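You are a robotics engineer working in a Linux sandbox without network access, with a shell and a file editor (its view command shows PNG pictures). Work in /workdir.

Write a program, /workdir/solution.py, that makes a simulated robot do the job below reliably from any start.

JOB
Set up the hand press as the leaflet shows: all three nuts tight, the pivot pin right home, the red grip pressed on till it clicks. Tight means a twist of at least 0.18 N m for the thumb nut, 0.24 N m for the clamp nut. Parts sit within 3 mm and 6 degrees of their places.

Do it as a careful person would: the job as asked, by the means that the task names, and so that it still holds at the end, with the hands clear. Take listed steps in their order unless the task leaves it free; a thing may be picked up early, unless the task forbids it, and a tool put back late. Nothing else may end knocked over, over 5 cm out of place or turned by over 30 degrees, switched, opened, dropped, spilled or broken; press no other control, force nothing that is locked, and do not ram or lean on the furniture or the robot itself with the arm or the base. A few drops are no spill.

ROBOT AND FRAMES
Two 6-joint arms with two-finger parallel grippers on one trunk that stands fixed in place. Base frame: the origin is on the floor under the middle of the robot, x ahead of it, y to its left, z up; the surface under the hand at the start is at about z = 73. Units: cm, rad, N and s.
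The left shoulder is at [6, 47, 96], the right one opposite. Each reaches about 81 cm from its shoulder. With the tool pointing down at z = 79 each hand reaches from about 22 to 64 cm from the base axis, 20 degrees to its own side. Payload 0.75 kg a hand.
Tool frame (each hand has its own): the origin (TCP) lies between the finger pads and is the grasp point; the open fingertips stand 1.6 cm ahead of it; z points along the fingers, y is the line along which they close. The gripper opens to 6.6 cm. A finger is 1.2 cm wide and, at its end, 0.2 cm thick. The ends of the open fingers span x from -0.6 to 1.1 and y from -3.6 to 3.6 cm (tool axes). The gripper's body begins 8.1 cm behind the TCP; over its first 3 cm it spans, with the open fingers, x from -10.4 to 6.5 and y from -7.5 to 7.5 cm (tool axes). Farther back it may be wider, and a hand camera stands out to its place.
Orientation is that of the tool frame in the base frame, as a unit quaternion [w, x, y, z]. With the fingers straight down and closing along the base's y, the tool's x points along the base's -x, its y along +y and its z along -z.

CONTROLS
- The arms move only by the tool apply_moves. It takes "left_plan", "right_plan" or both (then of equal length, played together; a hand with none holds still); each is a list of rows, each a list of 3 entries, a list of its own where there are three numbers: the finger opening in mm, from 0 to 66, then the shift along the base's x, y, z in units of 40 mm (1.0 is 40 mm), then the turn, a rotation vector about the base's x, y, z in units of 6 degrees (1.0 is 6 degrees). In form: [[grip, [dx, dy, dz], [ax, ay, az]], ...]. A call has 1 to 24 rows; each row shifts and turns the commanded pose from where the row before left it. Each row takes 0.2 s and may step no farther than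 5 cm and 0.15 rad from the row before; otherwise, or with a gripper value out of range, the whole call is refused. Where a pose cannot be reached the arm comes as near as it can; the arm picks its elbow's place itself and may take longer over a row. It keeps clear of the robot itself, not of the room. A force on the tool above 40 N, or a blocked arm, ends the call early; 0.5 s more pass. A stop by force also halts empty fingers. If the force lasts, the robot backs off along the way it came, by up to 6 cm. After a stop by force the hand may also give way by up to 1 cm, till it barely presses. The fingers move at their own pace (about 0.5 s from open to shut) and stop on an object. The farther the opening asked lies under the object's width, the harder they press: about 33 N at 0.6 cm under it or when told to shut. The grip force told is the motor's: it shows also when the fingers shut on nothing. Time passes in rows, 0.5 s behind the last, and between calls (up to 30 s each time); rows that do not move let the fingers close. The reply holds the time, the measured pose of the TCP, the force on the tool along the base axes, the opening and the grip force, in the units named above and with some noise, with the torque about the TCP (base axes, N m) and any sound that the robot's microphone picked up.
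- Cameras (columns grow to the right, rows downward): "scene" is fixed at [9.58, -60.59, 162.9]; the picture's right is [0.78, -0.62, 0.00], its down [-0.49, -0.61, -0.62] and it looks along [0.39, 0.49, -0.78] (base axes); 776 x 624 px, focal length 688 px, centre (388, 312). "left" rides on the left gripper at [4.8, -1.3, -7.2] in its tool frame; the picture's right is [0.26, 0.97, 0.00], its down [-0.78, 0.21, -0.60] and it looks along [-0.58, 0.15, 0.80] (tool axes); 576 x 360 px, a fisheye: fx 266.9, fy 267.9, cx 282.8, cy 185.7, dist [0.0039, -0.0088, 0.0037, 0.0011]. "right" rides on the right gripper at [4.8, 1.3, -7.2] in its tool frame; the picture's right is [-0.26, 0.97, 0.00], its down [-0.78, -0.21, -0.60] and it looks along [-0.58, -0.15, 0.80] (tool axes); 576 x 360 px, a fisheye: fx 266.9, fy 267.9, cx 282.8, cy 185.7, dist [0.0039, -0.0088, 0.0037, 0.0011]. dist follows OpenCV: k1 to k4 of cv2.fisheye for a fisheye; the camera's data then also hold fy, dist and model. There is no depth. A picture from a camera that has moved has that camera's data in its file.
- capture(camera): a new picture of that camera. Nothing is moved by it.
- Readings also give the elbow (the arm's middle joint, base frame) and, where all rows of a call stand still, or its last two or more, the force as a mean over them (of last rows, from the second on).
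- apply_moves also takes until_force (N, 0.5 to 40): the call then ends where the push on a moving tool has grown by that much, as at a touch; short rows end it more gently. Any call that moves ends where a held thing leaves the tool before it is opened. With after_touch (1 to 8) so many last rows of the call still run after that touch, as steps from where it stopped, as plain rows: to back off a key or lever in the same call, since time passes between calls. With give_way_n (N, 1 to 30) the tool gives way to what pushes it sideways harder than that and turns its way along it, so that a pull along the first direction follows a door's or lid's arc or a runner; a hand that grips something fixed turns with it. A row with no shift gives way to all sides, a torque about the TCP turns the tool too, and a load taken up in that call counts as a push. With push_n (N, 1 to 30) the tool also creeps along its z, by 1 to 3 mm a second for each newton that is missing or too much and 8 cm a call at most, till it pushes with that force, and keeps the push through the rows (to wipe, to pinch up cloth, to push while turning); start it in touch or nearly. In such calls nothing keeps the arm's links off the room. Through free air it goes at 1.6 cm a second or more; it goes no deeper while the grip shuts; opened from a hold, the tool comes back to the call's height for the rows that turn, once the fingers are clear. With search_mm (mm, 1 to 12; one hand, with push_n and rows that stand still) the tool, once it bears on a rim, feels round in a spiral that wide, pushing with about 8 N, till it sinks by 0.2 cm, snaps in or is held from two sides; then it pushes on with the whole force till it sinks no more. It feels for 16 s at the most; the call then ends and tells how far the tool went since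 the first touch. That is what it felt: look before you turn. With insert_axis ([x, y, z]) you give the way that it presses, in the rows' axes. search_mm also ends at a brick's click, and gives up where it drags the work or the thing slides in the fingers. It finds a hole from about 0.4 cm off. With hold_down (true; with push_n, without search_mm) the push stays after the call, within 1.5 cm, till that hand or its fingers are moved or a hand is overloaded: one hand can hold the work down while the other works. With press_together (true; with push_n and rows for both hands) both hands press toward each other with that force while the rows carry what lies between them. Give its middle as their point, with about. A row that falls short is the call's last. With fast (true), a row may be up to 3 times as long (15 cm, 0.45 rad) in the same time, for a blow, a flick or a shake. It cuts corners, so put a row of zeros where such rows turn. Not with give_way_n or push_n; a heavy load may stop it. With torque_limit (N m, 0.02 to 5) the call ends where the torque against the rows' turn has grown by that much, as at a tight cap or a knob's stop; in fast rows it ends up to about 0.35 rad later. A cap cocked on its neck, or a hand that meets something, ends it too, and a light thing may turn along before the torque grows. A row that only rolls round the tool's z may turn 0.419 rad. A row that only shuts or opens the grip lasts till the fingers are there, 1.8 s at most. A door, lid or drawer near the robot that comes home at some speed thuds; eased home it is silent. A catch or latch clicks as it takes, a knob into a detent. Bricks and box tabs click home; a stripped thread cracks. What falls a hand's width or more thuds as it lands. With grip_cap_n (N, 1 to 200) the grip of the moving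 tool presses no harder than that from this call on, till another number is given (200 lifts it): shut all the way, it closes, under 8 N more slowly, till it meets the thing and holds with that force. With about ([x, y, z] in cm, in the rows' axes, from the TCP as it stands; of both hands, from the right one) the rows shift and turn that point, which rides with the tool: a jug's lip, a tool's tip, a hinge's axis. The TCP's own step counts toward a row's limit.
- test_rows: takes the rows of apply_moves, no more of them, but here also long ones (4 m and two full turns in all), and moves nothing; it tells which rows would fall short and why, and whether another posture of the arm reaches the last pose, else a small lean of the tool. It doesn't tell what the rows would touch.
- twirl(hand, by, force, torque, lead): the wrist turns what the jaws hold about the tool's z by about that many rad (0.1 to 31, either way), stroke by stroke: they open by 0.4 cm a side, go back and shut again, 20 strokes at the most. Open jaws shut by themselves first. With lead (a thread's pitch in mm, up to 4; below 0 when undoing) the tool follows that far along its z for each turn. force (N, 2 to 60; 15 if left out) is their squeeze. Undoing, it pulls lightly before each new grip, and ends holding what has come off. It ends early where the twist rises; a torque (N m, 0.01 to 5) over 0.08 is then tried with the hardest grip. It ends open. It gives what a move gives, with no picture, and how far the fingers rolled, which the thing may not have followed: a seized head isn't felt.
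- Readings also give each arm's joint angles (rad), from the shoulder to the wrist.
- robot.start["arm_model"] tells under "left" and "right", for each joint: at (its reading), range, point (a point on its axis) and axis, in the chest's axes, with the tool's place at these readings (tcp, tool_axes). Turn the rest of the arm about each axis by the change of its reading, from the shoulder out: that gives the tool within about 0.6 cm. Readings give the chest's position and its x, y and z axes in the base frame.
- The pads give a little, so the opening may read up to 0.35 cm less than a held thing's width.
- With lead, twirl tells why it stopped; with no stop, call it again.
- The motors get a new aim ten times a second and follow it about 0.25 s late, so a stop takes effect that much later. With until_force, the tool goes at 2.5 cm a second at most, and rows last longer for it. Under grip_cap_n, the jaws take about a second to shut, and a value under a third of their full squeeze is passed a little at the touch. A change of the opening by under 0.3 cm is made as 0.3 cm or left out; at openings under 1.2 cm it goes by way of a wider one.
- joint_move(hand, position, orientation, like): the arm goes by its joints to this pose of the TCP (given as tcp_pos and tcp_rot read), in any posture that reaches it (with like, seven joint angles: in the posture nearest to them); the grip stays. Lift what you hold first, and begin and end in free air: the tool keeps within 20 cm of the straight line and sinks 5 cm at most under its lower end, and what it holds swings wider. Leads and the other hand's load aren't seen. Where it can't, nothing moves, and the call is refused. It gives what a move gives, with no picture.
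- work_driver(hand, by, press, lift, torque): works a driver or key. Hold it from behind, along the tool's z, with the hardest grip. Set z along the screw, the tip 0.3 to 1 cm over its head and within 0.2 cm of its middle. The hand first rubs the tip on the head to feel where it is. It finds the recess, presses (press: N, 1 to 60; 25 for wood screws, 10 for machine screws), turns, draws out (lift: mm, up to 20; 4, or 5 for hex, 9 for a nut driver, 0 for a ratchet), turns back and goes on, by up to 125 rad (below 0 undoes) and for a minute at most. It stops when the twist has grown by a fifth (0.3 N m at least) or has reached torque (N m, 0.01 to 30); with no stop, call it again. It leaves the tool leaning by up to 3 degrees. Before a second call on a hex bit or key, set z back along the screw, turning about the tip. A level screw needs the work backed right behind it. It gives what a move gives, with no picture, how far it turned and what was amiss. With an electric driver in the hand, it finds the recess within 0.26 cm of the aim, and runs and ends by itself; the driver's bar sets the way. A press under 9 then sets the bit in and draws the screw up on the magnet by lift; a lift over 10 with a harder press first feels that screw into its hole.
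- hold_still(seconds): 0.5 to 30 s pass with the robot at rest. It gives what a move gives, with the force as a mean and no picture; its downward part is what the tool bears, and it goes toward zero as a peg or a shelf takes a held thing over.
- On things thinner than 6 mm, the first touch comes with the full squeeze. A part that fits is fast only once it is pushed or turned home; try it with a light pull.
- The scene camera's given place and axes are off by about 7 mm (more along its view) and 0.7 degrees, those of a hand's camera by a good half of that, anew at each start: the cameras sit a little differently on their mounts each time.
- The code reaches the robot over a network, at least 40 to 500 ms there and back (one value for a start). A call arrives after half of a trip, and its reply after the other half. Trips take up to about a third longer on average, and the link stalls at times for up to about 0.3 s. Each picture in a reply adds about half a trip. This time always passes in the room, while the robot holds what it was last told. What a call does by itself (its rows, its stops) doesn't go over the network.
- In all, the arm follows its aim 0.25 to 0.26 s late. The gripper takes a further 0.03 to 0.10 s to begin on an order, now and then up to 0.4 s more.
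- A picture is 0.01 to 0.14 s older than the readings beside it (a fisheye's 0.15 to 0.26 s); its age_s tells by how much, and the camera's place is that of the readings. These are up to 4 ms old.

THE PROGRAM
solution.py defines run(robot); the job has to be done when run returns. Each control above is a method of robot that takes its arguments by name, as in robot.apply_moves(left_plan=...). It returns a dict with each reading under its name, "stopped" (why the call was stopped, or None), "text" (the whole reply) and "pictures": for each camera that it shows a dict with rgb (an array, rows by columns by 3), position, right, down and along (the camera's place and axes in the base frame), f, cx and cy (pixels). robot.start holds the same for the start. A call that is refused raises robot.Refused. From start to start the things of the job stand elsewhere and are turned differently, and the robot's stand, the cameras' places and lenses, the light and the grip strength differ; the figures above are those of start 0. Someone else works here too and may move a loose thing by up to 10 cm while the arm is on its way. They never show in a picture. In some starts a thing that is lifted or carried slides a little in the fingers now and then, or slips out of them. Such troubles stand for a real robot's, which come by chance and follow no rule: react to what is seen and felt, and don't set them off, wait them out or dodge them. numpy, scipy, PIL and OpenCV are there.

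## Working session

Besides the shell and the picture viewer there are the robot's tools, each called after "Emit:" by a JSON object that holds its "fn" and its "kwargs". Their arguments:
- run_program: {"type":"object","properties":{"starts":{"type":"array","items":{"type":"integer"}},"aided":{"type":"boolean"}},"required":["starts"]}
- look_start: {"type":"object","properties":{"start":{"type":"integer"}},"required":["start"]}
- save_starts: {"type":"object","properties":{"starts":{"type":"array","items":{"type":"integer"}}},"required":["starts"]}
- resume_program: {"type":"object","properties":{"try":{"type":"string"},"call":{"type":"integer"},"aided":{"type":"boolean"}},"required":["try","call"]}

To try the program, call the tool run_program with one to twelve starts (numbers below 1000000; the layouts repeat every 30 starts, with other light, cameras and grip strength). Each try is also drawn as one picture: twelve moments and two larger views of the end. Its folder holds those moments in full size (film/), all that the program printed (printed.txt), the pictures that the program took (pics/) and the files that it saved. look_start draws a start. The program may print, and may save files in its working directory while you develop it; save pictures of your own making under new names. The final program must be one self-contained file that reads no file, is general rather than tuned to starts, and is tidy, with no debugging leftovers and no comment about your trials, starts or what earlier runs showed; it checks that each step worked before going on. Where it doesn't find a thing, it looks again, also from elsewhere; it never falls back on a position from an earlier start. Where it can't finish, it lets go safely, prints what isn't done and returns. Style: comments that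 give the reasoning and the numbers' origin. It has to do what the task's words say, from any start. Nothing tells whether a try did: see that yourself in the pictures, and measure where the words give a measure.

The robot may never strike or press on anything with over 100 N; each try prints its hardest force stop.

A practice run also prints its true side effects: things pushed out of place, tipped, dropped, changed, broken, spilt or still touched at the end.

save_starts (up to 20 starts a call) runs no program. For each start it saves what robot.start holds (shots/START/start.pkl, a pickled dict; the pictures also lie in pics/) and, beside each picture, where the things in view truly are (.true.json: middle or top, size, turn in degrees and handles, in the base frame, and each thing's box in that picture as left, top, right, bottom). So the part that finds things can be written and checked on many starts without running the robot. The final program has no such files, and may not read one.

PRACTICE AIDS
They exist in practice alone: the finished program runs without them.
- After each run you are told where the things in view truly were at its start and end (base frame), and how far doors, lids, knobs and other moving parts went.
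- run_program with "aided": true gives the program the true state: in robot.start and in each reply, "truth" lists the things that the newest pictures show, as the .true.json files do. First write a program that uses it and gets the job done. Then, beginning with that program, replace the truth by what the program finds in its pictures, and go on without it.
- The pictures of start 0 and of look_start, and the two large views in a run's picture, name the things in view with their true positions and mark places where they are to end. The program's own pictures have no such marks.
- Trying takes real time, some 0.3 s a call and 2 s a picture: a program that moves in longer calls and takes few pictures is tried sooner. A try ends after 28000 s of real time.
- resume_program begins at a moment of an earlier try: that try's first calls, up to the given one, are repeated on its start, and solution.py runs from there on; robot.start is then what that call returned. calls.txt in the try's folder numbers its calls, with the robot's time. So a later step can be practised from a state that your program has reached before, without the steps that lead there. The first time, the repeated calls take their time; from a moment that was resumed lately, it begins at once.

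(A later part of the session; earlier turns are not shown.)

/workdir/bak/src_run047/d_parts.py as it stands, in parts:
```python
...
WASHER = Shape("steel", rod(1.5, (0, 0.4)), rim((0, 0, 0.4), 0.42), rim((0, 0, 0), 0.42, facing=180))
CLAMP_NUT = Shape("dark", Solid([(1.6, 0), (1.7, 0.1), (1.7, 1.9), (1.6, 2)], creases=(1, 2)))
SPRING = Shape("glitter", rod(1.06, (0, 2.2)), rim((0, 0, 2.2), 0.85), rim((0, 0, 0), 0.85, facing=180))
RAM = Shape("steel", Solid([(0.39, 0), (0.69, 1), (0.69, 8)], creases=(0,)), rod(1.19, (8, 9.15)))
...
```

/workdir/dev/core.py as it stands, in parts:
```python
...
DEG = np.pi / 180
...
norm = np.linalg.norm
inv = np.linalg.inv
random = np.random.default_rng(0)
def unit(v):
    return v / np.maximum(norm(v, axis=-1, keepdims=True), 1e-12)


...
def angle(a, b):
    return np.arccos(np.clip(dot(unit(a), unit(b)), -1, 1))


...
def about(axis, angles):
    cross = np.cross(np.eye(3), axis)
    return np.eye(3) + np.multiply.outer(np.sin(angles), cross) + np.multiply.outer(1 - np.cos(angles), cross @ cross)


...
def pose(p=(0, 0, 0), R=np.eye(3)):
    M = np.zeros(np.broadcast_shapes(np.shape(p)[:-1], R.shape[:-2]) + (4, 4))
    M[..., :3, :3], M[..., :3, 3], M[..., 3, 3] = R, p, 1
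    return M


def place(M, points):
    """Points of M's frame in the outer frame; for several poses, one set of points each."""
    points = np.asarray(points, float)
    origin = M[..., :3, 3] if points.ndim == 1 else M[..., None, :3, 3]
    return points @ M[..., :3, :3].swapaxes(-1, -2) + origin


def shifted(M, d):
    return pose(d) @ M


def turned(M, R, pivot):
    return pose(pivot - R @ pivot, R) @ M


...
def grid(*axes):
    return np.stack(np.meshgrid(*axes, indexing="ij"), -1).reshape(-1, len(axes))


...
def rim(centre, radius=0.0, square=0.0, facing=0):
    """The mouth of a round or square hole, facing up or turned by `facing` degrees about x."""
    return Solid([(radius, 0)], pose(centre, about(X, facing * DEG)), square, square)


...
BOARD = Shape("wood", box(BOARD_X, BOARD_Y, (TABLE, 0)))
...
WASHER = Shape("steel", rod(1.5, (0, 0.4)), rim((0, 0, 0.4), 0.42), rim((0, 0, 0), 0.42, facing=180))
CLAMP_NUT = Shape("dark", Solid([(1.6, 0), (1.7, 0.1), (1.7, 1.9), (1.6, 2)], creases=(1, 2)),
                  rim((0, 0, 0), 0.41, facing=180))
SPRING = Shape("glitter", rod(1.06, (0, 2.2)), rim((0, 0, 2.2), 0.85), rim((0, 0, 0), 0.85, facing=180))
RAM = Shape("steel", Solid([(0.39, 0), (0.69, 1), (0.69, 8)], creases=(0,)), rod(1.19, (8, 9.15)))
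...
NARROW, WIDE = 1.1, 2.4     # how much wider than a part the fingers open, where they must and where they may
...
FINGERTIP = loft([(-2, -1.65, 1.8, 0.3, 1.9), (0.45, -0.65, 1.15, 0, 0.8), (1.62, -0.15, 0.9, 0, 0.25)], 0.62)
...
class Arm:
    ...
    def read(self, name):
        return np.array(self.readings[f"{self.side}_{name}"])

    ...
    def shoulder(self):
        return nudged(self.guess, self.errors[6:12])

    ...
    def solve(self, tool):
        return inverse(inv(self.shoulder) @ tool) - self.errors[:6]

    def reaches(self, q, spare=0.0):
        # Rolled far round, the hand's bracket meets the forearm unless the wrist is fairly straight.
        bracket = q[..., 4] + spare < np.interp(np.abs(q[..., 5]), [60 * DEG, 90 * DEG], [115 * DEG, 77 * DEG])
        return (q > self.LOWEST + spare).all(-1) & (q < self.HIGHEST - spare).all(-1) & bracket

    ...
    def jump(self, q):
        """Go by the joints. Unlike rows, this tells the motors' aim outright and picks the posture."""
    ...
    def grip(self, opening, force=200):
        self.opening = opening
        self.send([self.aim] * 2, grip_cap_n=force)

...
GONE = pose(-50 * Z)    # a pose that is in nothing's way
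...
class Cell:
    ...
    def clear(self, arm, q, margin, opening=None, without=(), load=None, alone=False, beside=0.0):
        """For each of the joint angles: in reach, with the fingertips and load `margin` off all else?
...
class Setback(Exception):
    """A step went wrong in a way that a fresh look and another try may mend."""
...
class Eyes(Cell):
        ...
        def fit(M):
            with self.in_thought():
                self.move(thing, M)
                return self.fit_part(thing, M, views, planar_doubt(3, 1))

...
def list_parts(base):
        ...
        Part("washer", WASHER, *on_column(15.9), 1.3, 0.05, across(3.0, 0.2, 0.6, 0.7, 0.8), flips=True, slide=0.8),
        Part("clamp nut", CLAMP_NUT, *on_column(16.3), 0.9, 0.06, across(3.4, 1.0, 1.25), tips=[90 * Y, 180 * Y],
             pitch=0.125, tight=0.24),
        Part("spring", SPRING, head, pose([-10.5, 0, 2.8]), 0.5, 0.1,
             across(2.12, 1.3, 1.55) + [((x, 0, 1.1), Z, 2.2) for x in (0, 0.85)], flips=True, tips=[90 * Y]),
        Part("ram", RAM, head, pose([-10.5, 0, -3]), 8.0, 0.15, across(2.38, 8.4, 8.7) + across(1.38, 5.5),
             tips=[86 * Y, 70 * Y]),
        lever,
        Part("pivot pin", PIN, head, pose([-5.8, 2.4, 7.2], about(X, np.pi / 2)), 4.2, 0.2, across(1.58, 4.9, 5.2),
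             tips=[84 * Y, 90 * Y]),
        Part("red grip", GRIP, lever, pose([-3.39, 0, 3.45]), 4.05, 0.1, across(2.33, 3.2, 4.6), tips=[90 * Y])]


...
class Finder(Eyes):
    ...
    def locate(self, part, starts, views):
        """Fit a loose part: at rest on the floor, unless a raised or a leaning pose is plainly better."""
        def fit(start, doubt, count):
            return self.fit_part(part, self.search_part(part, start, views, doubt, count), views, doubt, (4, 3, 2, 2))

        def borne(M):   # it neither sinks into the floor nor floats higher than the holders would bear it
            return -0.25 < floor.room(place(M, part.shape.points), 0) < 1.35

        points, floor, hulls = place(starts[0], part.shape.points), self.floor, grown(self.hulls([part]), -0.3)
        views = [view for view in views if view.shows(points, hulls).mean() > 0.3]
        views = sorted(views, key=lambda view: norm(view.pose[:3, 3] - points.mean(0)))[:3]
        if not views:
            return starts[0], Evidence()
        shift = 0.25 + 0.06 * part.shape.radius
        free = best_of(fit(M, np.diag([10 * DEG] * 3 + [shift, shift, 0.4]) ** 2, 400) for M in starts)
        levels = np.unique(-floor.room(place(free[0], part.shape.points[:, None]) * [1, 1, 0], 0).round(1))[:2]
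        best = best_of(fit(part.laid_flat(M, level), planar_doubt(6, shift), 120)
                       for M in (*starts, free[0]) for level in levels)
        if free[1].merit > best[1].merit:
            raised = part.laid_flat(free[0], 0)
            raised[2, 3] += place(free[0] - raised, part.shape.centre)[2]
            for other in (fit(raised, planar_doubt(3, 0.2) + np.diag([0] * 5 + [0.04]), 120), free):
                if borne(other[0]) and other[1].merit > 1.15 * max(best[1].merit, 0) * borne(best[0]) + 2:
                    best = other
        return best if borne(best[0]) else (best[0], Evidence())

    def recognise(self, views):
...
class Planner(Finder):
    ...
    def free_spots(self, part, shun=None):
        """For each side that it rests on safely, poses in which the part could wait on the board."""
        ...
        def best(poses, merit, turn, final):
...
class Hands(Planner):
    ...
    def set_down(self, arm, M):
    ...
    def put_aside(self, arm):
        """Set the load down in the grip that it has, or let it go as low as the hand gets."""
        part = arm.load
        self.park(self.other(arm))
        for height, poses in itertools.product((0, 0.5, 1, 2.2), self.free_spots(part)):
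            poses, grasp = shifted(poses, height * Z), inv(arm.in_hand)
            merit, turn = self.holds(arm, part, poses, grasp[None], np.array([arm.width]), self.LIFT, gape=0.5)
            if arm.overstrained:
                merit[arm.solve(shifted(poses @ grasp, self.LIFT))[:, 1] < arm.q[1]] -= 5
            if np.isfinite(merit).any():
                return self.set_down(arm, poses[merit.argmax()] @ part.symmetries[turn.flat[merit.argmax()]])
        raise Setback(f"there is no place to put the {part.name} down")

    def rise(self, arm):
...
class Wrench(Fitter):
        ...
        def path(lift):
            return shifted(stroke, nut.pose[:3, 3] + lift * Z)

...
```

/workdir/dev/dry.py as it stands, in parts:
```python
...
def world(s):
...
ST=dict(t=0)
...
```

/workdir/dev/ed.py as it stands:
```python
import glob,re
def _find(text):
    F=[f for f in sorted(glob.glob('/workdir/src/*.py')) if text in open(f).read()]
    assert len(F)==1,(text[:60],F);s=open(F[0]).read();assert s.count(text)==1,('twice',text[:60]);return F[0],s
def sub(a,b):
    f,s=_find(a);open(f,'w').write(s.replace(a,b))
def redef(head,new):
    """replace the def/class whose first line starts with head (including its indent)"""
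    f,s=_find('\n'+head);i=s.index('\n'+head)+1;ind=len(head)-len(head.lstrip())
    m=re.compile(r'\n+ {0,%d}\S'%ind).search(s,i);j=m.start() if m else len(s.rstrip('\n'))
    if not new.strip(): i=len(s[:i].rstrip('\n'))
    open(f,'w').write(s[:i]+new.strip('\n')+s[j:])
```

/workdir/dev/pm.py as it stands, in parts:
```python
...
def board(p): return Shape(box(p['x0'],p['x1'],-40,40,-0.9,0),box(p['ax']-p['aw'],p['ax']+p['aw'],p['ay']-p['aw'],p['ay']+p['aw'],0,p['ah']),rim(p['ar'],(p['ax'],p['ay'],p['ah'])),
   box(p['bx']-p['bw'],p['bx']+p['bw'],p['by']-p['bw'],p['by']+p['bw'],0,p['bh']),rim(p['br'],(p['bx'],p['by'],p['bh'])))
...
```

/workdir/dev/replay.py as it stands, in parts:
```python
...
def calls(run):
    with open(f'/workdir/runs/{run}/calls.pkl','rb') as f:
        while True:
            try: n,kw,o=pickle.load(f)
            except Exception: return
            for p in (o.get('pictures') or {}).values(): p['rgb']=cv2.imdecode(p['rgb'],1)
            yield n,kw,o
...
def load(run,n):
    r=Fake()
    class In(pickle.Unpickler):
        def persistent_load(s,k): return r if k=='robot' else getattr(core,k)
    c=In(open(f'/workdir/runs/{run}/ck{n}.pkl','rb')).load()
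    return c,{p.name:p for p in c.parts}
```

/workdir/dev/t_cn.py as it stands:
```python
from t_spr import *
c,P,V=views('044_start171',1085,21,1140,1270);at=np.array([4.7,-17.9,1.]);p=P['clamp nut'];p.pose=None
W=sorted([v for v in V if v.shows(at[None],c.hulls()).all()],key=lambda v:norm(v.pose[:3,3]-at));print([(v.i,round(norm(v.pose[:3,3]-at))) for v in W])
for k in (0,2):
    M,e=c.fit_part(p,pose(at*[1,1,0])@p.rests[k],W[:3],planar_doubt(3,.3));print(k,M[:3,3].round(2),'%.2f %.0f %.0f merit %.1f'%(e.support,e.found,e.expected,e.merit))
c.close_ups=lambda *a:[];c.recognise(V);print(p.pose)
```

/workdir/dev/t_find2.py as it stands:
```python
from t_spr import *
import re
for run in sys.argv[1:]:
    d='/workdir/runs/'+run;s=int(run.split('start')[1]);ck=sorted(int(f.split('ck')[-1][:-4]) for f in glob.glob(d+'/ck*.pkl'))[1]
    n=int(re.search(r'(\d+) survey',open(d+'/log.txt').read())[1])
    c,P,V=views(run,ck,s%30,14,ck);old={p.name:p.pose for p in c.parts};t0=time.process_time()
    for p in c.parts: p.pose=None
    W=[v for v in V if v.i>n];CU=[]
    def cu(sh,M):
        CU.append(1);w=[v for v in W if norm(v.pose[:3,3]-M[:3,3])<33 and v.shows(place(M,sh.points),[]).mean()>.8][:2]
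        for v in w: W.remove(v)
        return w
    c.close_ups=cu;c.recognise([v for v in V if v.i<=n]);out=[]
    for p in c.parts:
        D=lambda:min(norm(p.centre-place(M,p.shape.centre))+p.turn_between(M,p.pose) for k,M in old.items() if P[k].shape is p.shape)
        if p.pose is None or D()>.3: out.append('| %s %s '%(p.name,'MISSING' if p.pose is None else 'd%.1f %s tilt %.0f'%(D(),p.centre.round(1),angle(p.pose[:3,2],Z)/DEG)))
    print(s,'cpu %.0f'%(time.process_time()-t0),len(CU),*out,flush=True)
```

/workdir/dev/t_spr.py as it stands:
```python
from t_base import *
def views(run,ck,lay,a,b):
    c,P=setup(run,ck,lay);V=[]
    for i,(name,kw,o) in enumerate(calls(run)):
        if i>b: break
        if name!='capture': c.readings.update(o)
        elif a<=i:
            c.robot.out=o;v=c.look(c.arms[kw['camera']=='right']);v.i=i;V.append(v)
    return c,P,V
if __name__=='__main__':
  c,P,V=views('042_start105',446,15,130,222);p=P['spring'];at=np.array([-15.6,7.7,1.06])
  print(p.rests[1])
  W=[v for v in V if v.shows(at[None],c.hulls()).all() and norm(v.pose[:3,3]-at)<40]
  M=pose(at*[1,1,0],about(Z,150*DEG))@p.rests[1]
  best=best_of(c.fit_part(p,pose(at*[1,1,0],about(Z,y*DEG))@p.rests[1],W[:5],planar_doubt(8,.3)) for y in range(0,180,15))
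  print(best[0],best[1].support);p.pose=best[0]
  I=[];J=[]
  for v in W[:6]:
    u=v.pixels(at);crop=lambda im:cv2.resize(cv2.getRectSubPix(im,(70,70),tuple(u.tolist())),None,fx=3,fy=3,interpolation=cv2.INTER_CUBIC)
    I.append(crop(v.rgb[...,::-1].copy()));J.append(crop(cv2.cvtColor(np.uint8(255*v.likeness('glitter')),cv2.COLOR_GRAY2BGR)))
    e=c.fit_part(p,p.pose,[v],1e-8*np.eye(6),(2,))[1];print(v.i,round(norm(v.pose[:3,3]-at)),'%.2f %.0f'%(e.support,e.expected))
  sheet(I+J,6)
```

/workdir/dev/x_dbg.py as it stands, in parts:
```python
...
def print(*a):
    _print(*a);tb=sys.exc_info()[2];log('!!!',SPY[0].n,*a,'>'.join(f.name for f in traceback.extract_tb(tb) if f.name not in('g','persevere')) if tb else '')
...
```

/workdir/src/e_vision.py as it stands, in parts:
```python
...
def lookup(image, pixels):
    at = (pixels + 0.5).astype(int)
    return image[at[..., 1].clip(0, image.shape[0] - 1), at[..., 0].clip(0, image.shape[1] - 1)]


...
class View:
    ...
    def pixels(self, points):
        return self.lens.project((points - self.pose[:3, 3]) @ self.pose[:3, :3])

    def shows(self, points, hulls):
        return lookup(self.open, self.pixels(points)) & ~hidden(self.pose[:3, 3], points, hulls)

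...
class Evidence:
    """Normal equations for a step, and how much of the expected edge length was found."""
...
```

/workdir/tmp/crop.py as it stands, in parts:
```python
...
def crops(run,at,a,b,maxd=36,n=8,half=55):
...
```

View /workdir/tmp/a.jpg

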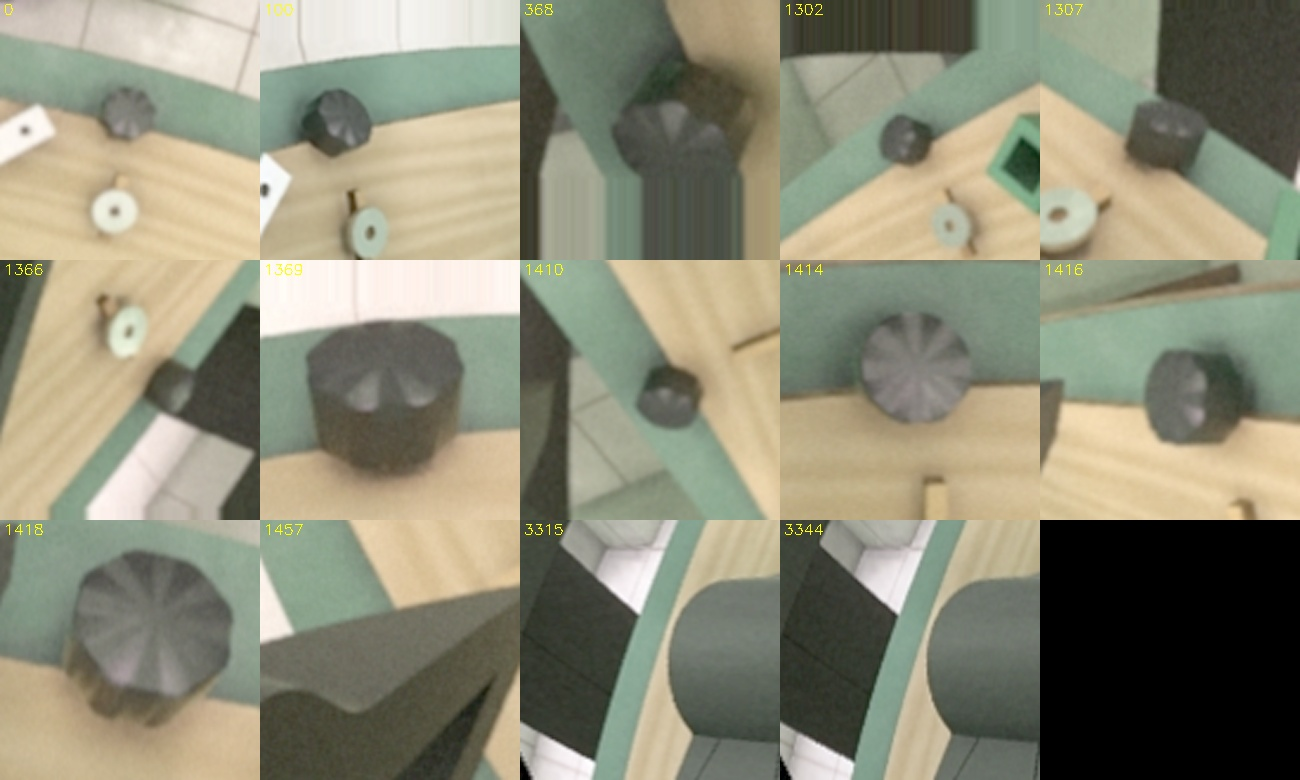

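View /workdir/tmp/b.jpg

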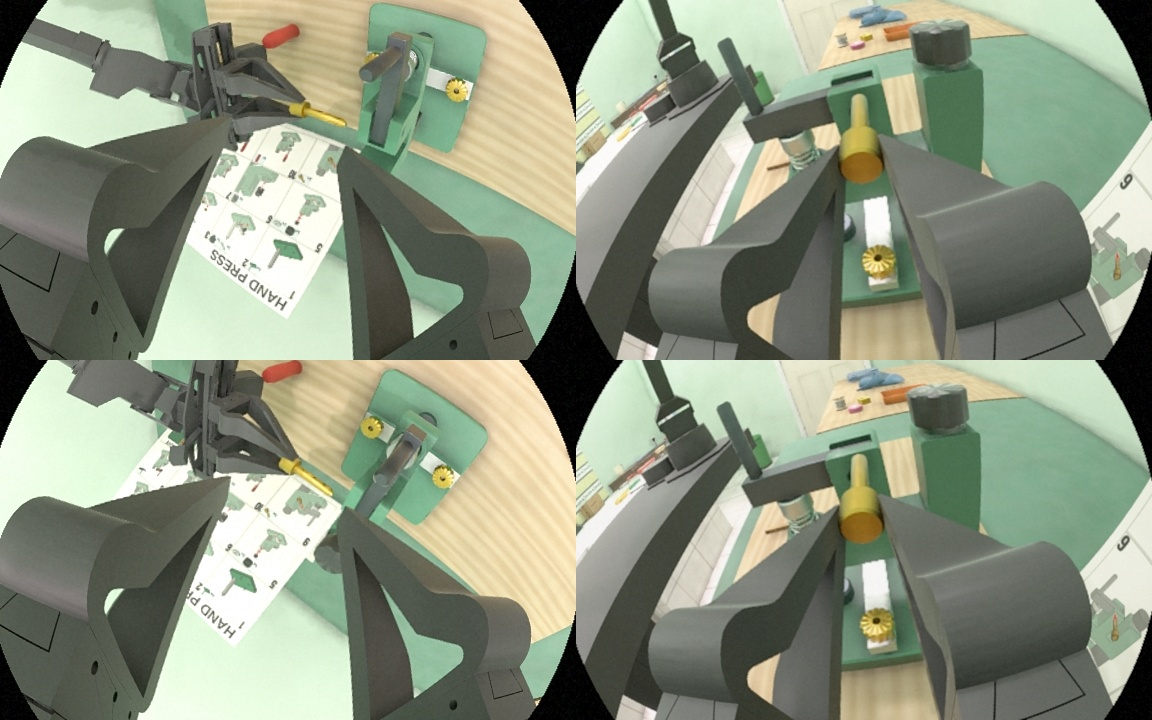

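```bash
cd /workdir; grep -n -A7 "^def lookup" src/*.py; grep -n -A6 "def shows" src/e_vision.py; cat > tmp/e1.py <<'E'
from ed import *
sub('(1.6, 2)], creases=(1, 2)),\n                  rim((0, 0, 0), 0.41, facing=180))\nSPRING','(1.6, 2)], creases=(1, 2)))\nSPRING')
sub('''        return best if borne(best[0]) else (best[0], Evidence())
''','''        M = self.right_way_round(best[0], views, hulls) if part.shape is CLAMP_NUT else best[0]
        return M, best[1] if borne(M) else Evidence()

    def right_way_round(self, M, views, hulls):
        """The clamp nut's pose, or that turned over. Its ends differ only by the black hole of 8 mm in the lower."""
        over = M @ turned(np.eye(4), about(X, np.pi), CLAMP_NUT.centre)
        disc = grid(*[np.arange(-1.2, 1.25, 0.1)] * 2, [0])
        middle, around = disc[norm(disc, axis=1) < 0.45], disc[np.abs(norm(disc, axis=1) - 1) < 0.25]
        vote = 0.1 * M[2, 2]        # in doubt, it stands upright
        for view, (end, sign) in itertools.product(views, ((M, 1), (over, -1))):
            facing = unit(view.pose[:3, 3] - end[:3, 3]) @ -end[:3, 2]
            if facing > 0.4 and view.shows(place(end, around), hulls).all():
                inner, outer = (np.percentile(lookup(view.rgb.mean(2), view.pixels(place(end, points))), 25) + 1
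                                for points in (middle, around))
                vote += sign * facing * np.clip(0.8 - inner / outer, -0.2, 0.2)
        return M if vote >= 0 else over
''')
sub('''        raise Setback(f"there is no place to put the {part.name} down")
''','''        self.set_down(arm, self.lowest_lean(arm))

    def lowest_lean(self, arm):
        """For a load that the hand can't lay flat, the lowest pose in which one end of it touches the board."""
        part, count = arm.load, 4000
        spots = place(np.concatenate(list(self.free_spots(part))), part.shape.centre) * [1, 1, 0]
        spots = spots[np.argsort(norm(spots - arm.shoulder[:3, 3] * Y / 3 - BOARD.centre, axis=1))[:40]]    # it may roll
        turns = about(Z, random.uniform(0, 2 * np.pi, count)) @ about(Y, np.pi + random.uniform(-1.1, 1.1, count))
        poses = pose(R=turns) @ arm.in_hand
        lowest = np.minimum(place(poses, part.shape.vertices)[..., 2].min(1), (turns[:, 2] @ FINGERTIP.T).min(1) - 0.4)
        shifts = random.choice(spots, count) - place(poses, part.shape.centre) * [1, 1, 0] - np.outer(lowest, Z)
        q, away = arm.solve(pose(shifts, turns)), arm.solve(pose(shifts + 2 * self.LIFT, turns))
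        good = self.clear(arm, q, 0.2, arm.width + WIDE) & arm.reaches(q, 3 * DEG) & arm.reaches(away, 3 * DEG)
        if not good.any():
            raise Setback(f"there is no place to put the {part.name} down")
        poses = shifted(poses, shifts)[good]
        return poses[place(poses, part.shape.centre)[:, 2].argmin()]
''')
E
PYTHONPATH=dev python3 tmp/e1.py; ./build.sh
sed -i 's/^\(\s*\)vote += sign \* facing.*/&;print("[%+d f%.1f %.2f/%.0f]"%(-end[2,2]*1.5,facing,inner\/outer,outer),end="")/' dev/core.py
cat > dev/t_x.py <<'E'
from dry import *
c,P=world(11);p=P['pivot pin']
for e in c.parts[:c.parts.index(p)]: e.pose,e.fitted=e.goal,True
a=c.arms[1];ST.update(t=0,o=[],c='')
sd=c.set_down
def s(a,M): print(place(M,p.shape.centre).round(1),'tilt %.0f'%(angle(M[:3,2],Z)/DEG),end=' ');sd(a,M)
c.set_down=s
for t in (-20,0,20,40):
    a.jump(a.parked);a.load=p;a.expect=1.58;a.grip(0);p.pose=GONE;p.fitted=False;a.in_hand=inv(pose([0,0,4.9],about(Y,np.pi+t*DEG))@pose([-.35,0,-1.1]));ST['c']=''
    c.put_aside(a);c.fit(p);print(t,ST['c'])
E
(./py t_cn.py; ./py t_x.py) > tmp/all1.txt 2>&1 & ./py t_find2.py 047_start203 047_start197 044_start151; wait; cat tmp/all1.txt
python3 - <<'E'
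import glob,cv2,numpy as np
def L(r): return sorted(glob.glob(f'runs/{r}/pics/*t.png'),key=lambda f:int(f.split('/')[-1].split('_')[0]))
fs=[f for f in L('048_start221') if 'right' in f][-6:-2]+L('048_start215')[-2:];print(fs)
J=[cv2.resize(np.uint8(255*(cv2.imread(f)/255)**.7),None,fx=.8,fy=.8) for f in fs];cv2.imwrite('tmp/b.jpg',np.vstack([np.hstack(J[:3]),np.hstack(J[3:])]))
E
```

```text
src/e_vision.py:34:def lookup(image, pixels):
src/e_vision.py-35-    at = (pixels + 0.5).astype(int)
src/e_vision.py-36-    return image[at[..., 1].clip(0, image.shape[0] - 1), at[..., 0].clip(0, image.shape[1] - 1)]
src/e_vision.py-37-
src/e_vision.py-38-
src/e_vision.py-39-def blurred(image, sigma):
src/e_vision.py-40-    return cv2.GaussianBlur(image.astype(np.float32), (0, 0), sigma)
src/e_vision.py-41-
61:    def shows(self, points, hulls):
62-        return lookup(self.open, self.pixels(points)) & ~hidden(self.pose[:3, 3], points, hulls)
63-
64-    def balance(self, hulls):
65-        """Take the bare board as the measure for brightness and colour cast."""
66-        points = grid(np.arange(*BOARD_X), np.arange(*BOARD_Y), [0.05])
67-        points = points[self.shows(points, hulls)]
203 cpu 22 0
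197 cpu 21 1
151 cpu 29 0
[(1215, 23), (1232, 23), (1249, 33)]
0 [  4.66 -17.96   0.  ] 0.72 73 100 merit 43.1
2 [  4.66 -17.96   2.  ] 0.72 73 100 merit 43.1
[[  0.99   0.11  -0.13   4.7 ]
 [  0.11  -0.99  -0.01 -17.99]
 [ -0.13  -0.01  -0.99   2.33]
 [  0.     0.     0.     1.  ]]
[-12.  -22.    1.1] tilt 71 -20 R
[  0.  -26.    1.4] tilt 63 0 R
[ -8.  -32.    1.1] tilt 84 20 R
[  8.  -16.    0.6] tilt 84 40 R
['runs/048_start221/pics/1874_right.png', 'runs/048_start221/pics/1885_right.png', 'runs/048_start221/pics/1894_right.png', 'runs/048_start221/pics/1903_right.png', 'runs/048_start215/pics/3448_right.png', 'runs/048_start215/pics/3450_right.png']
sed: -e expression #1, char 61: unknown option to 's'
```

View /workdir/tmp/b.jpg

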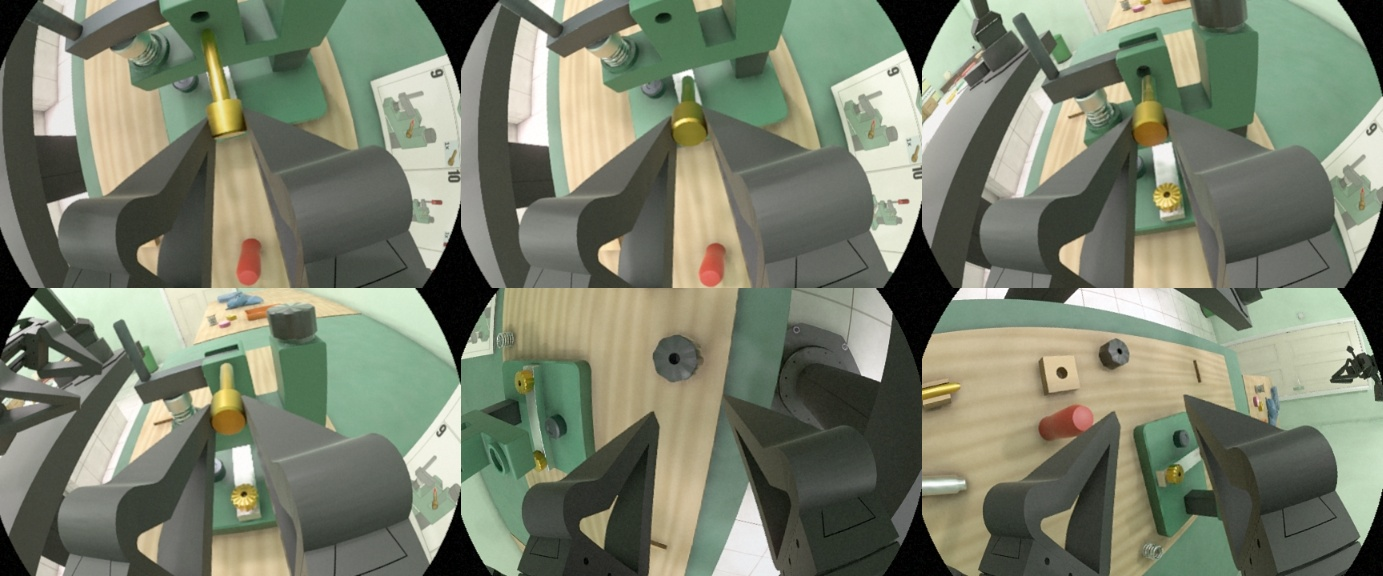

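```bash
cd /workdir; python3 - <<'E'
s=open('dev/core.py').read();k='np.clip(0.8 - inner / outer, -0.2, 0.2)'
open('dev/core.py','w').write(s.replace(k,k+';print("[%.0f,%.0f f%.1f %.2f/%.0f]"%(*end[:2,3],facing,inner/outer,outer),end="")'))
E
(./py t_cn.py; ./py t_find2.py 047_start184 047_start209 ) > tmp/all1.txt 2>&1 & ./py t_find2.py 047_start200 047_start194 047_start199; wait; cat tmp/all1.txt
```

```text
[-21,31 f0.8 1.07/80][-21,31 f0.7 1.02/68]200 cpu 24 1
[-8,33 f0.9 1.08/74][-8,33 f0.9 1.18/130]194 cpu 14 0
[-15,25 f0.9 1.04/59][-15,25 f0.8 1.03/67]199 cpu 16 0 | washer d0.3 [-16.   15.9   0.9] tilt 0 
[(1215, 23), (1232, 23), (1249, 33)]
0 [  4.66 -17.96   0.  ] 0.72 73 100 merit 43.1
2 [  4.66 -17.96   2.  ] 0.72 73 100 merit 43.1
[5,-18 f1.0 0.06/52][5,-18 f1.0 0.06/52][[  0.99   0.11  -0.13   4.7 ]
 [  0.11  -0.99  -0.01 -17.99]
 [ -0.13  -0.01  -0.99   2.33]
 [  0.     0.     0.     1.  ]]
[-14,34 f0.9 1.05/57][-14,34 f1.0 1.12/91][-14,34 f0.9 1.10/54]184 cpu 23 2
[-15,30 f0.9 1.03/76][-15,30 f0.9 1.03/77]209 cpu 42 4
```

```bash
cd /workdir; for r in 043 044 047 048; do echo == $r; cat runs/${r}_*/printed.txt | grep -a '^Setback' | sed 's/left\|right//' | sort | uniq -c | sort -rn | head -9; done; grep -a -h -B6 "thumb nut isn't between" runs/047_*/log.txt | cut -c1-160 | head -40
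```

```text
== 043
     29 Setback: no free way for the arm.
      4 Setback: the ram is not to be seen.
      2 Setback: the spacer isn't between the fingers.
      2 Setback: the spacer doesn't come up.
      2 Setback: the ram is no longer where it was.
      2 Setback: the  thumb nut isn't between the fingers.
      1 Setback: the spring sits askew in the fingers.
      1 Setback: the spring isn't  home.
      1 Setback: the pivot pin sits askew in the fingers.
== 044
     10 Setback: there is no way to bring the washer to its place.
      4 Setback: the clamp nut isn't between the fingers.
      4 Setback: no free way for the arm.
      3 Setback: the clamp nut isn't seen in its place.
      2 Setback: the spring sticks on its way home.
      2 Setback: the ram is no longer where it was.
      2 Setback: the pivot pin isn't  home.
      2 Setback: the head isn't seen in its place.
      2 Setback: the fingers don't get round the  thumb nut.
== 047
      6 Setback: no hand can get at the die.
      3 Setback: the  thumb nut is no longer where it was.
      2 Setback: no place to look from.
      1 Setback: the pivot pin sits askew in the fingers.
      1 Setback: the die is no longer where it was.
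      1 Setback: the  thumb nut sits askew in the fingers.
== 048
     19 Setback: there is no place to put the pivot pin down.
      8 Setback: the clamp nut won't go in.
      6 Setback: the  thumb nut isn't between the fingers.
      3 Setback: the clamp nut is no longer where it was.
      2 Setback: the spacer is no longer where it was.
      2 Setback: the pivot pin sits askew in the fingers.
      2 Setback: the fence slipped out.
      2 Setback: the  thumb nut is no longer where it was.
      1 Setback: the washer sits askew in the fingers.
```

```bash
cd /workdir; python3 - <<'E'
import json,glob,numpy as np
for r,a,b in (('048_start219',380,900),):
    fs=sorted(glob.glob(f'runs/{r}/pics/*t.json'),key=lambda f:int(f.split('/')[-1].split('_')[0]));last=None
    for f in fs:
        i,s=f.split('/')[-1][:-5].split('_');p=np.array(json.load(open(f))['position'])
        if a<=int(i)<=b:
            print(i+s[0]+('' if last is not None and np.linalg.norm(p-last)<.5 else '(%.0f,%.0f,%.0f)'%tuple(p)),end=' ');last=p
E
echo; awk 'NR>500&&NR<860{printf "%s%.1f%s ", (NR%20==0?"#"NR":":""), $2-t, ($4=="capture"?"c":$4=="joint_move"?"J":"")} {t=$2}' runs/048_start219/calls.txt
```

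```text
386r(59,-19,98) 393r 404r 416r 422r 429r 438r 446r 452r 460r 467r 475r 486r 498r 508l(54,21,88) 511l(36,19,92) 515l(47,11,90) 516r(53,-14,107) 538r 551l(40,18,89) 555l(57,15,93) 559l(47,11,90) 560r(34,-16,93) 579r 589r 591r 593r 595r 597r 600r 602r 605r 621r 623r 626r 632r 634r 636r 639r 641r 643r 648r(37,-13,85) 663l(43,17,86) 664r(48,-10,87) 674l(43,17,86) 675r(49,-10,85) 682r(39,-10,89) 684r(55,-20,90) 687r(51,-11,86) 688l(53,27,98) 706l 720l 729l 739l 751l 762l 773l 786l 800l 810l 822l 833l 845l 860l 876l 886l 900l 
3.7 0.4c 6.3 5.3 4.8 0.5c 0.7c 1.7 1.4 1.4 1.2 1.1 1.1 1.4 1.4 1.1 1.1 1.3 1.2 #520:1.1 1.1 2.9 1.2J 1.2 4.0 0.5c 1.7 1.5 1.3 1.5 1.2 1.1 1.5 1.3 0.5c 1.6 0.4c 1.6 0.4c #540:1.4 0.3c 1.5 0.5c 1.4 1.2 0.4c 1.5 0.4c 2.7 3.1 0.5c 1.5 1.1 1.1 1.3 1.1 1.2 1.1 6.1 #560:1.4 1.3 1.3 1.2 1.1 1.2 1.1 0.5c 1.5 0.5c 2.7 3.1 0.4c 1.5 1.1 1.1 1.7 1.3 0.6c 1.6 #580:0.4c 1.5 0.5c 1.4 0.5c 1.5 0.5c 1.4 0.4c 2.3 1.8 7.0 3.1 0.6c 1.8 1.3 1.3 1.1 1.2 1.2 #600:1.2 1.2 1.1 1.5 1.6 3.6 2.7 4.7 0.5c 0.8c 1.8 1.1 1.2 1.1 1.1 1.1 1.1 1.2 1.2 0.4c #620:0.8c 5.2 1.4 1.5 1.9 4.8 0.4c 5.8 0.4c 3.5 5.3 0.5c 0.7c 1.7 1.4 1.4 1.4 1.1 1.2 1.2 #640:1.2 1.1 2.3 3.9 3.8 1.5 1.9 1.3J 1.2 6.0 0.5c 1.6 1.4 1.3 1.4 1.2 1.1 2.0 3.9 3.7 #660:1.5 3.8 3.7 0.5c 1.6 1.1 2.2 3.7 3.8 1.9 4.0 3.8 0.5c 1.7 1.2 1.1 2.1 3.9 3.7 2.0 #680:3.7 3.8 0.4c 1.7 1.2 1.1 1.2 2.1 3.8 3.8 1.7 3.7 3.8 0.4c 1.5 1.1 1.2 1.3 1.9 3.7 #700:3.8 1.7 3.8 3.7 0.4c 1.4 1.1 1.3 1.4 2.2 3.7 3.7 2.0 3.9 3.7 0.4c 1.5 1.1 1.3 2.3 #720:3.7 3.8 1.7 1.7 1.2J 1.2 5.8 0.4c 1.7 1.5 1.3 1.4 1.2 1.2 1.1 2.2 3.8 3.8 1.5 3.8 #740:3.7 0.4c 1.5 1.1 1.2 2.1 3.8 3.7 1.5 3.7 4.0 0.4c 1.5 1.1 1.2 1.2 2.1 3.8 3.7 1.7 #760:3.8 3.7 0.6c 1.6 1.1 1.2 1.3 2.3 3.7 3.8 2.0 3.7 3.7 0.5c 1.5 1.2 1.1 1.2 1.2 2.8 #780:3.8 3.8 2.1 3.8 3.7 0.5c 1.5 1.2 1.3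 1.2 1.1 1.2 6.2 3.7 3.8 1.8 1.7 1.2J 1.1 5.8 #800:0.5c 1.6 1.4 1.4 1.3 1.2 1.1 1.2 1.1 6.2 3.8 3.8 1.5 3.8 3.8 0.5c 1.5 1.1 1.1 2.2 #820:3.7 3.9 2.0 4.0 3.8 0.5c 1.4 1.3 1.2 1.1 1.2 1.1 1.1 6.2 3.8 3.7 2.1 3.8 3.7 0.4c #840:1.4 1.2 1.1 1.2 1.2 4.6 3.8 3.7 2.4 4.0 3.9 0.4c 1.6 1.1 1.1 1.1 1.2 6.2 4.2 4.0 
```

```bash
cd /workdir; python3 - <<'E'
import json,glob,numpy as np,cv2
J=[]
for r,a,b in (('048_start219',230,390),):
    fs=sorted(glob.glob(f'runs/{r}/pics/*t.json'),key=lambda f:int(f.split('/')[-1].split('_')[0]));last=None
    for f in fs:
        i,s=f.split('/')[-1][:-5].split('_');p=np.array(json.load(open(f))['position'])
        if a<=int(i)<=b:
            print(i+s[0]+('' if last is not None and np.linalg.norm(p-last)<.5 else '(%.0f,%.0f,%.0f)'%tuple(p)),end=' ');last=p
E
echo; awk 'NR>290&&NR<505{printf "%s%.1f%s ", (NR%20==0?"#"NR":":""), $2-t, ($4=="capture"?"c":$4=="joint_move"?"J":"")} {t=$2}' runs/048_start219/calls.txt; echo; cat > dev/t_g.py <<'E'
from replay import *
import glob
for r in sorted(glob.glob('/workdir/runs/047_*'))[:12]:
    W=[];prev=None
    for name,kw,o in calls(r.split('/')[-1]):
        if kw.get('grip_cap_n',200)<30:
            s='left' if 'left_plan' in kw else 'right';W.append((round(float(o[s+'_gripper_width']),1),round(o['time_s']-prev,1)))
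        prev=o.get('time_s',prev)
    W=np.array(W);print(r[-3:],len(W),dict(zip(*map(list,np.unique(W[:,0].astype(str),return_counts=True)))),(W[:,1]>4).sum(),flush=True)
E
timeout 60 ./py t_g.py | sed 's/np.str_//g;s/np.int64//g'
```

```text
230l(26,15,89) 233l(33,1,96) 235l(26,2,86) 259r(63,-16,105) 260l(48,8,96) 270r(63,-16,105) 271l(49,8,93) 294l(55,24,91) 297l(42,3,90) 299l(36,24,85) 319r(42,-13,89) 320l(46,12,87) 330r(42,-13,89) 331l(46,12,86) 338l(46,16,89) 340l(35,4,92) 344l(42,4,88) 345r(59,-19,98) 358r 366r 372r 378r 386r 
6.4 2.0 2.4 2.0 3.2 0.4c 5.5 0.5c 5.1 #300:4.3 6.2 0.4c 0.7c 1.7 1.4 1.3 1.4 1.2 1.2 1.2 2.3 5.6 1.9 5.6 0.4c 1.5 1.1 2.5 5.6 #320:2.4 5.6 0.4c 1.5 2.2 5.6 2.3 5.5 0.4c 1.5 2.1 5.6 2.1 5.7 0.5c 1.5 1.2 2.4 5.7 2.4 #340:5.6 0.5c 1.5 1.2 2.1 5.5 2.0 5.6 0.5c 1.5 1.2 2.2 5.6 2.4 2.0 1.2J 1.1 5.9 0.5c 1.7 #360:1.4 1.3 1.4 1.1 1.1 2.4 6.1 2.0 5.5 0.4c 1.4 2.2 5.7 1.9 5.6 0.5c 1.5 1.1 2.1 5.6 #380:2.4 5.5 0.5c 1.4 1.2 1.2 2.1 5.8 1.8 5.6 0.4c 1.4 1.3 1.1 1.9 5.6 2.4 5.5 0.5c 1.4 #400:2.6 5.6 2.0 5.6 0.4c 1.5 1.1 2.1 5.5 2.6 5.5 0.4c 1.4 1.2 2.3 5.7 2.5 5.6 0.4c 1.5 #420:1.1 2.3 5.5 2.2 5.6 0.4c 1.5 1.1 1.2 2.1 5.5 2.1 2.1 1.2J 1.2 5.7 0.4c 1.9 1.4 1.5 #440:1.3 1.2 1.1 2.2 5.5 2.4 5.8 0.3c 1.4 1.3 1.2 6.1 5.5 1.9 2.5 5.8 3.3 0.4c 4.8 4.1 #460:0.4c 3.7 4.3 3.8 0.4c 0.8c 1.7 1.4 1.3 1.2 1.2 1.2 1.1 1.3 1.1 1.1 1.1 1.4 1.4 1.2 #480:1.3 1.2 1.4 1.1 1.3 3.2 0.5c 1.4 1.1 1.2 1.1 1.5 1.4 2.1 1.9 1.4 4.0 3.7 5.8 0.5c #500:4.5 3.7 0.4c 6.3 5.3 
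184 66 {('2.4'): (3), ('2.5'): (35), ('3.3'): (2), ('3.4'): (10), ('3.5'): (16)} 0
190 70 {('2.4'): (4), ('2.5'): (35), ('3.4'): (18), ('3.5'): (13)} 1
194 72 {('2.4'): (4), ('2.5'): (34), ('3.3'): (30), ('3.4'): (3), ('3.6'): (1)} 0
Traceback (most recent call last):
  File "/workdir/dev/t_g.py", line 9, in <module>
    W=np.array(W);print(r[-3:],len(W),dict(zip(*map(list,np.unique(W[:,0].astype(str),return_counts=True)))),(W[:,1]>4).sum(),flush=True)
                                                                   ~^^^^^
IndexError: too many indices for array: array is 1-dimensional, but 2 were indexed
```

```bash
cd /workdir; cat > dev/t_g.py <<'E'
from replay import *
import glob,collections
for r in sorted(glob.glob('/workdir/runs/'+sys.argv[1]+'_*')):
    W=[]
    try:
      for name,kw,o in calls(r.split('/')[-1]):
        s='left' if 'left_plan' in kw else 'right'
        if kw.get('grip_cap_n',0)==200 and kw[s+'_plan'][0][0]==0 and 1.6<o[s+'_gripper_width']<3.0: W.append('%.1f'%o[s+'_gripper_width'])
    except Exception as e: print(e)
    print(r[-3:],"thumb nut isn't between" in open(r+'/printed.txt').read(),' '.join(W),flush=True)
E
timeout 50 ./py t_g.py 047 > tmp/all1.txt & timeout 50 ./py t_g.py 043; wait; cat tmp/all1.txt; grep -a -h -B3 "thumb nut isn't between" runs/043_*/log.txt | cut -c1-200| head; python3 - <<'E'
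import sys;sys.path.insert(0,'tmp')
from crop import *
I=crops('048_start219',[48.9,7.5,77.7],505,600,45,10,40);cv2.imwrite('tmp/a.jpg',np.vstack([np.hstack(I[:5]),np.hstack(I[5:10])]))
E
```

```text
120 False 2.1 2.5 2.4 2.4 2.4 2.4 2.4 2.4 2.4 2.4 2.9 2.0 2.1 2.3
121 False 2.1 2.5 2.4 2.4 2.4 2.4 2.4 2.4 2.4 2.4
122 False 2.1 2.5 2.4 2.4 2.4 2.3 2.4 2.3 2.4 2.4 2.9 2.1 2.0 2.3 2.3
123 False 2.1 2.4 2.4 2.4 2.4 2.4 2.4 2.4 2.3 2.4
126 False 2.1 2.1 2.5 2.4 2.4 2.4 2.4 2.4 2.4 2.4 2.4 2.4
128 True 2.0 2.0 2.0 2.1 2.5 2.4 2.3 2.4 2.4 2.4 2.3 2.4 2.4 2.9 2.0 2.1 2.2
129 False 2.1 2.5 2.4 2.4 2.4 2.4 2.4 2.4 2.4 2.4 2.9 2.0 2.3 2.3
132 True 2.1 2.5 2.4 2.4 2.4 2.4 2.4 2.4 2.4 2.4 2.8 2.0 2.3 2.2
133 False 2.1 2.4 2.4 2.4 2.4 2.4 2.4 2.4 2.4 2.4 2.4 2.4 2.4 2.4 2.4 2.9 2.0
135 False 2.0 2.1 2.0 2.1 2.5 2.4 2.3 2.4 2.4 2.3 2.4 2.4 2.4 2.9 2.1 2.3 2.2
142 False 2.1 2.5 2.5 2.4 2.4 2.3 2.3 2.3 2.4 2.4 2.4 2.9 2.0 2.3 2.2
145 False 2.1 2.0 2.0 2.0 2.1 2.5 2.4 2.4 2.4 2.4 2.4 2.4 2.4 2.4 2.4 2.7 2.1 2.3 2.2
184 False 2.1 2.5 2.4 2.4 2.4 2.4 2.4 2.4 2.4 2.4 2.8 2.0 2.3 2.2
190 False 2.1 2.5 2.4 2.4 2.4 2.4 2.4 2.4 2.4 2.4 2.9 2.1 2.3 2.2
194 False 2.1 2.4 2.4 2.4 2.4 2.4 2.4 2.4 2.4 2.4 2.7 2.1 2.3 2.3
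197 False 2.1
199 False 2.1 2.5 2.4 2.3 2.4 2.5 2.3 2.4 2.3 2.4 2.9 2.1 2.3 2.3
200 False 2.1 2.5 2.4 2.4 2.4 2.4 2.4 2.4 2.3 2.4 2.4 2.7 2.1 2.3 2.2
201 False 2.1 2.5 2.4 2.4 2.4 2.4 2.4 2.4 2.4 2.4 2.7 2.1 2.3 2.3
203 False 2.1 2.4 2.4 2.4 2.4 2.4 2.4 2.4 2.4 2.4 2.4 2.4 2.7 2.0 2.3 2.2
206 False 2.1 2.5 2.3 2.3 2.3 2.3 2.4 2.4 2.4 2.3 2.4 2.7 2.1 2.3 2.2
207 False 2.1 2.5 2.5 2.5 2.4 2.4 2.4 2.4 2.4 2.4 2.4 2.4 2.9 2.1 2.1 2.3
208 False 2.1 2.5 2.4 2.4 2.4 2.4 2.4 2.4 2.4 2.4 2.9 2.0 2.3 2.3
209 False 2.1 2.5 2.4 2.4 2.4 2.4 2.4 2.4 2.4 2.4 2.4 2.4 2.4 2.9 2.0 2.3 2.3
505 feed 6 [0.3 0.6 0.3 -0.6 0.4 -0.2] J3 54 F [0.2 0.5 7.7]
507 measured 0.79 0.78 part 0.81 [1.2 -0.9 0.6 0.2 -0.4 -0.3]
517 examine 0.82 0.79 part 0.79 [6.1 0.2 0.7] T[0.0 -0.1 -0.0] t0 base [-1.4 -1.4 -7.9]
!!! 796 Setback: the left thumb nut isn't between the fingers. screw_on>run_down>pinch
--
630 measured 0.84 0.80 part 0.83 [-0.1 -1.2 0.7 0.7 0.2 -0.6]
640 examine 0.85 0.84 part 0.80 [6.2 0.1 0.3] T[-0.0 -0.1 -0.1] t0 base [0.7 -2.4 3.0]
927 examine 0.89 0.89 part 0.83 [0.2 0.3 0.6] T[0.1 -0.0 -0.1] t0 base [0.6 -3.1 2.5]
!!! 950 Setback: the right thumb nut isn't between the fingers. screw_on>tighten>pinch
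16
```

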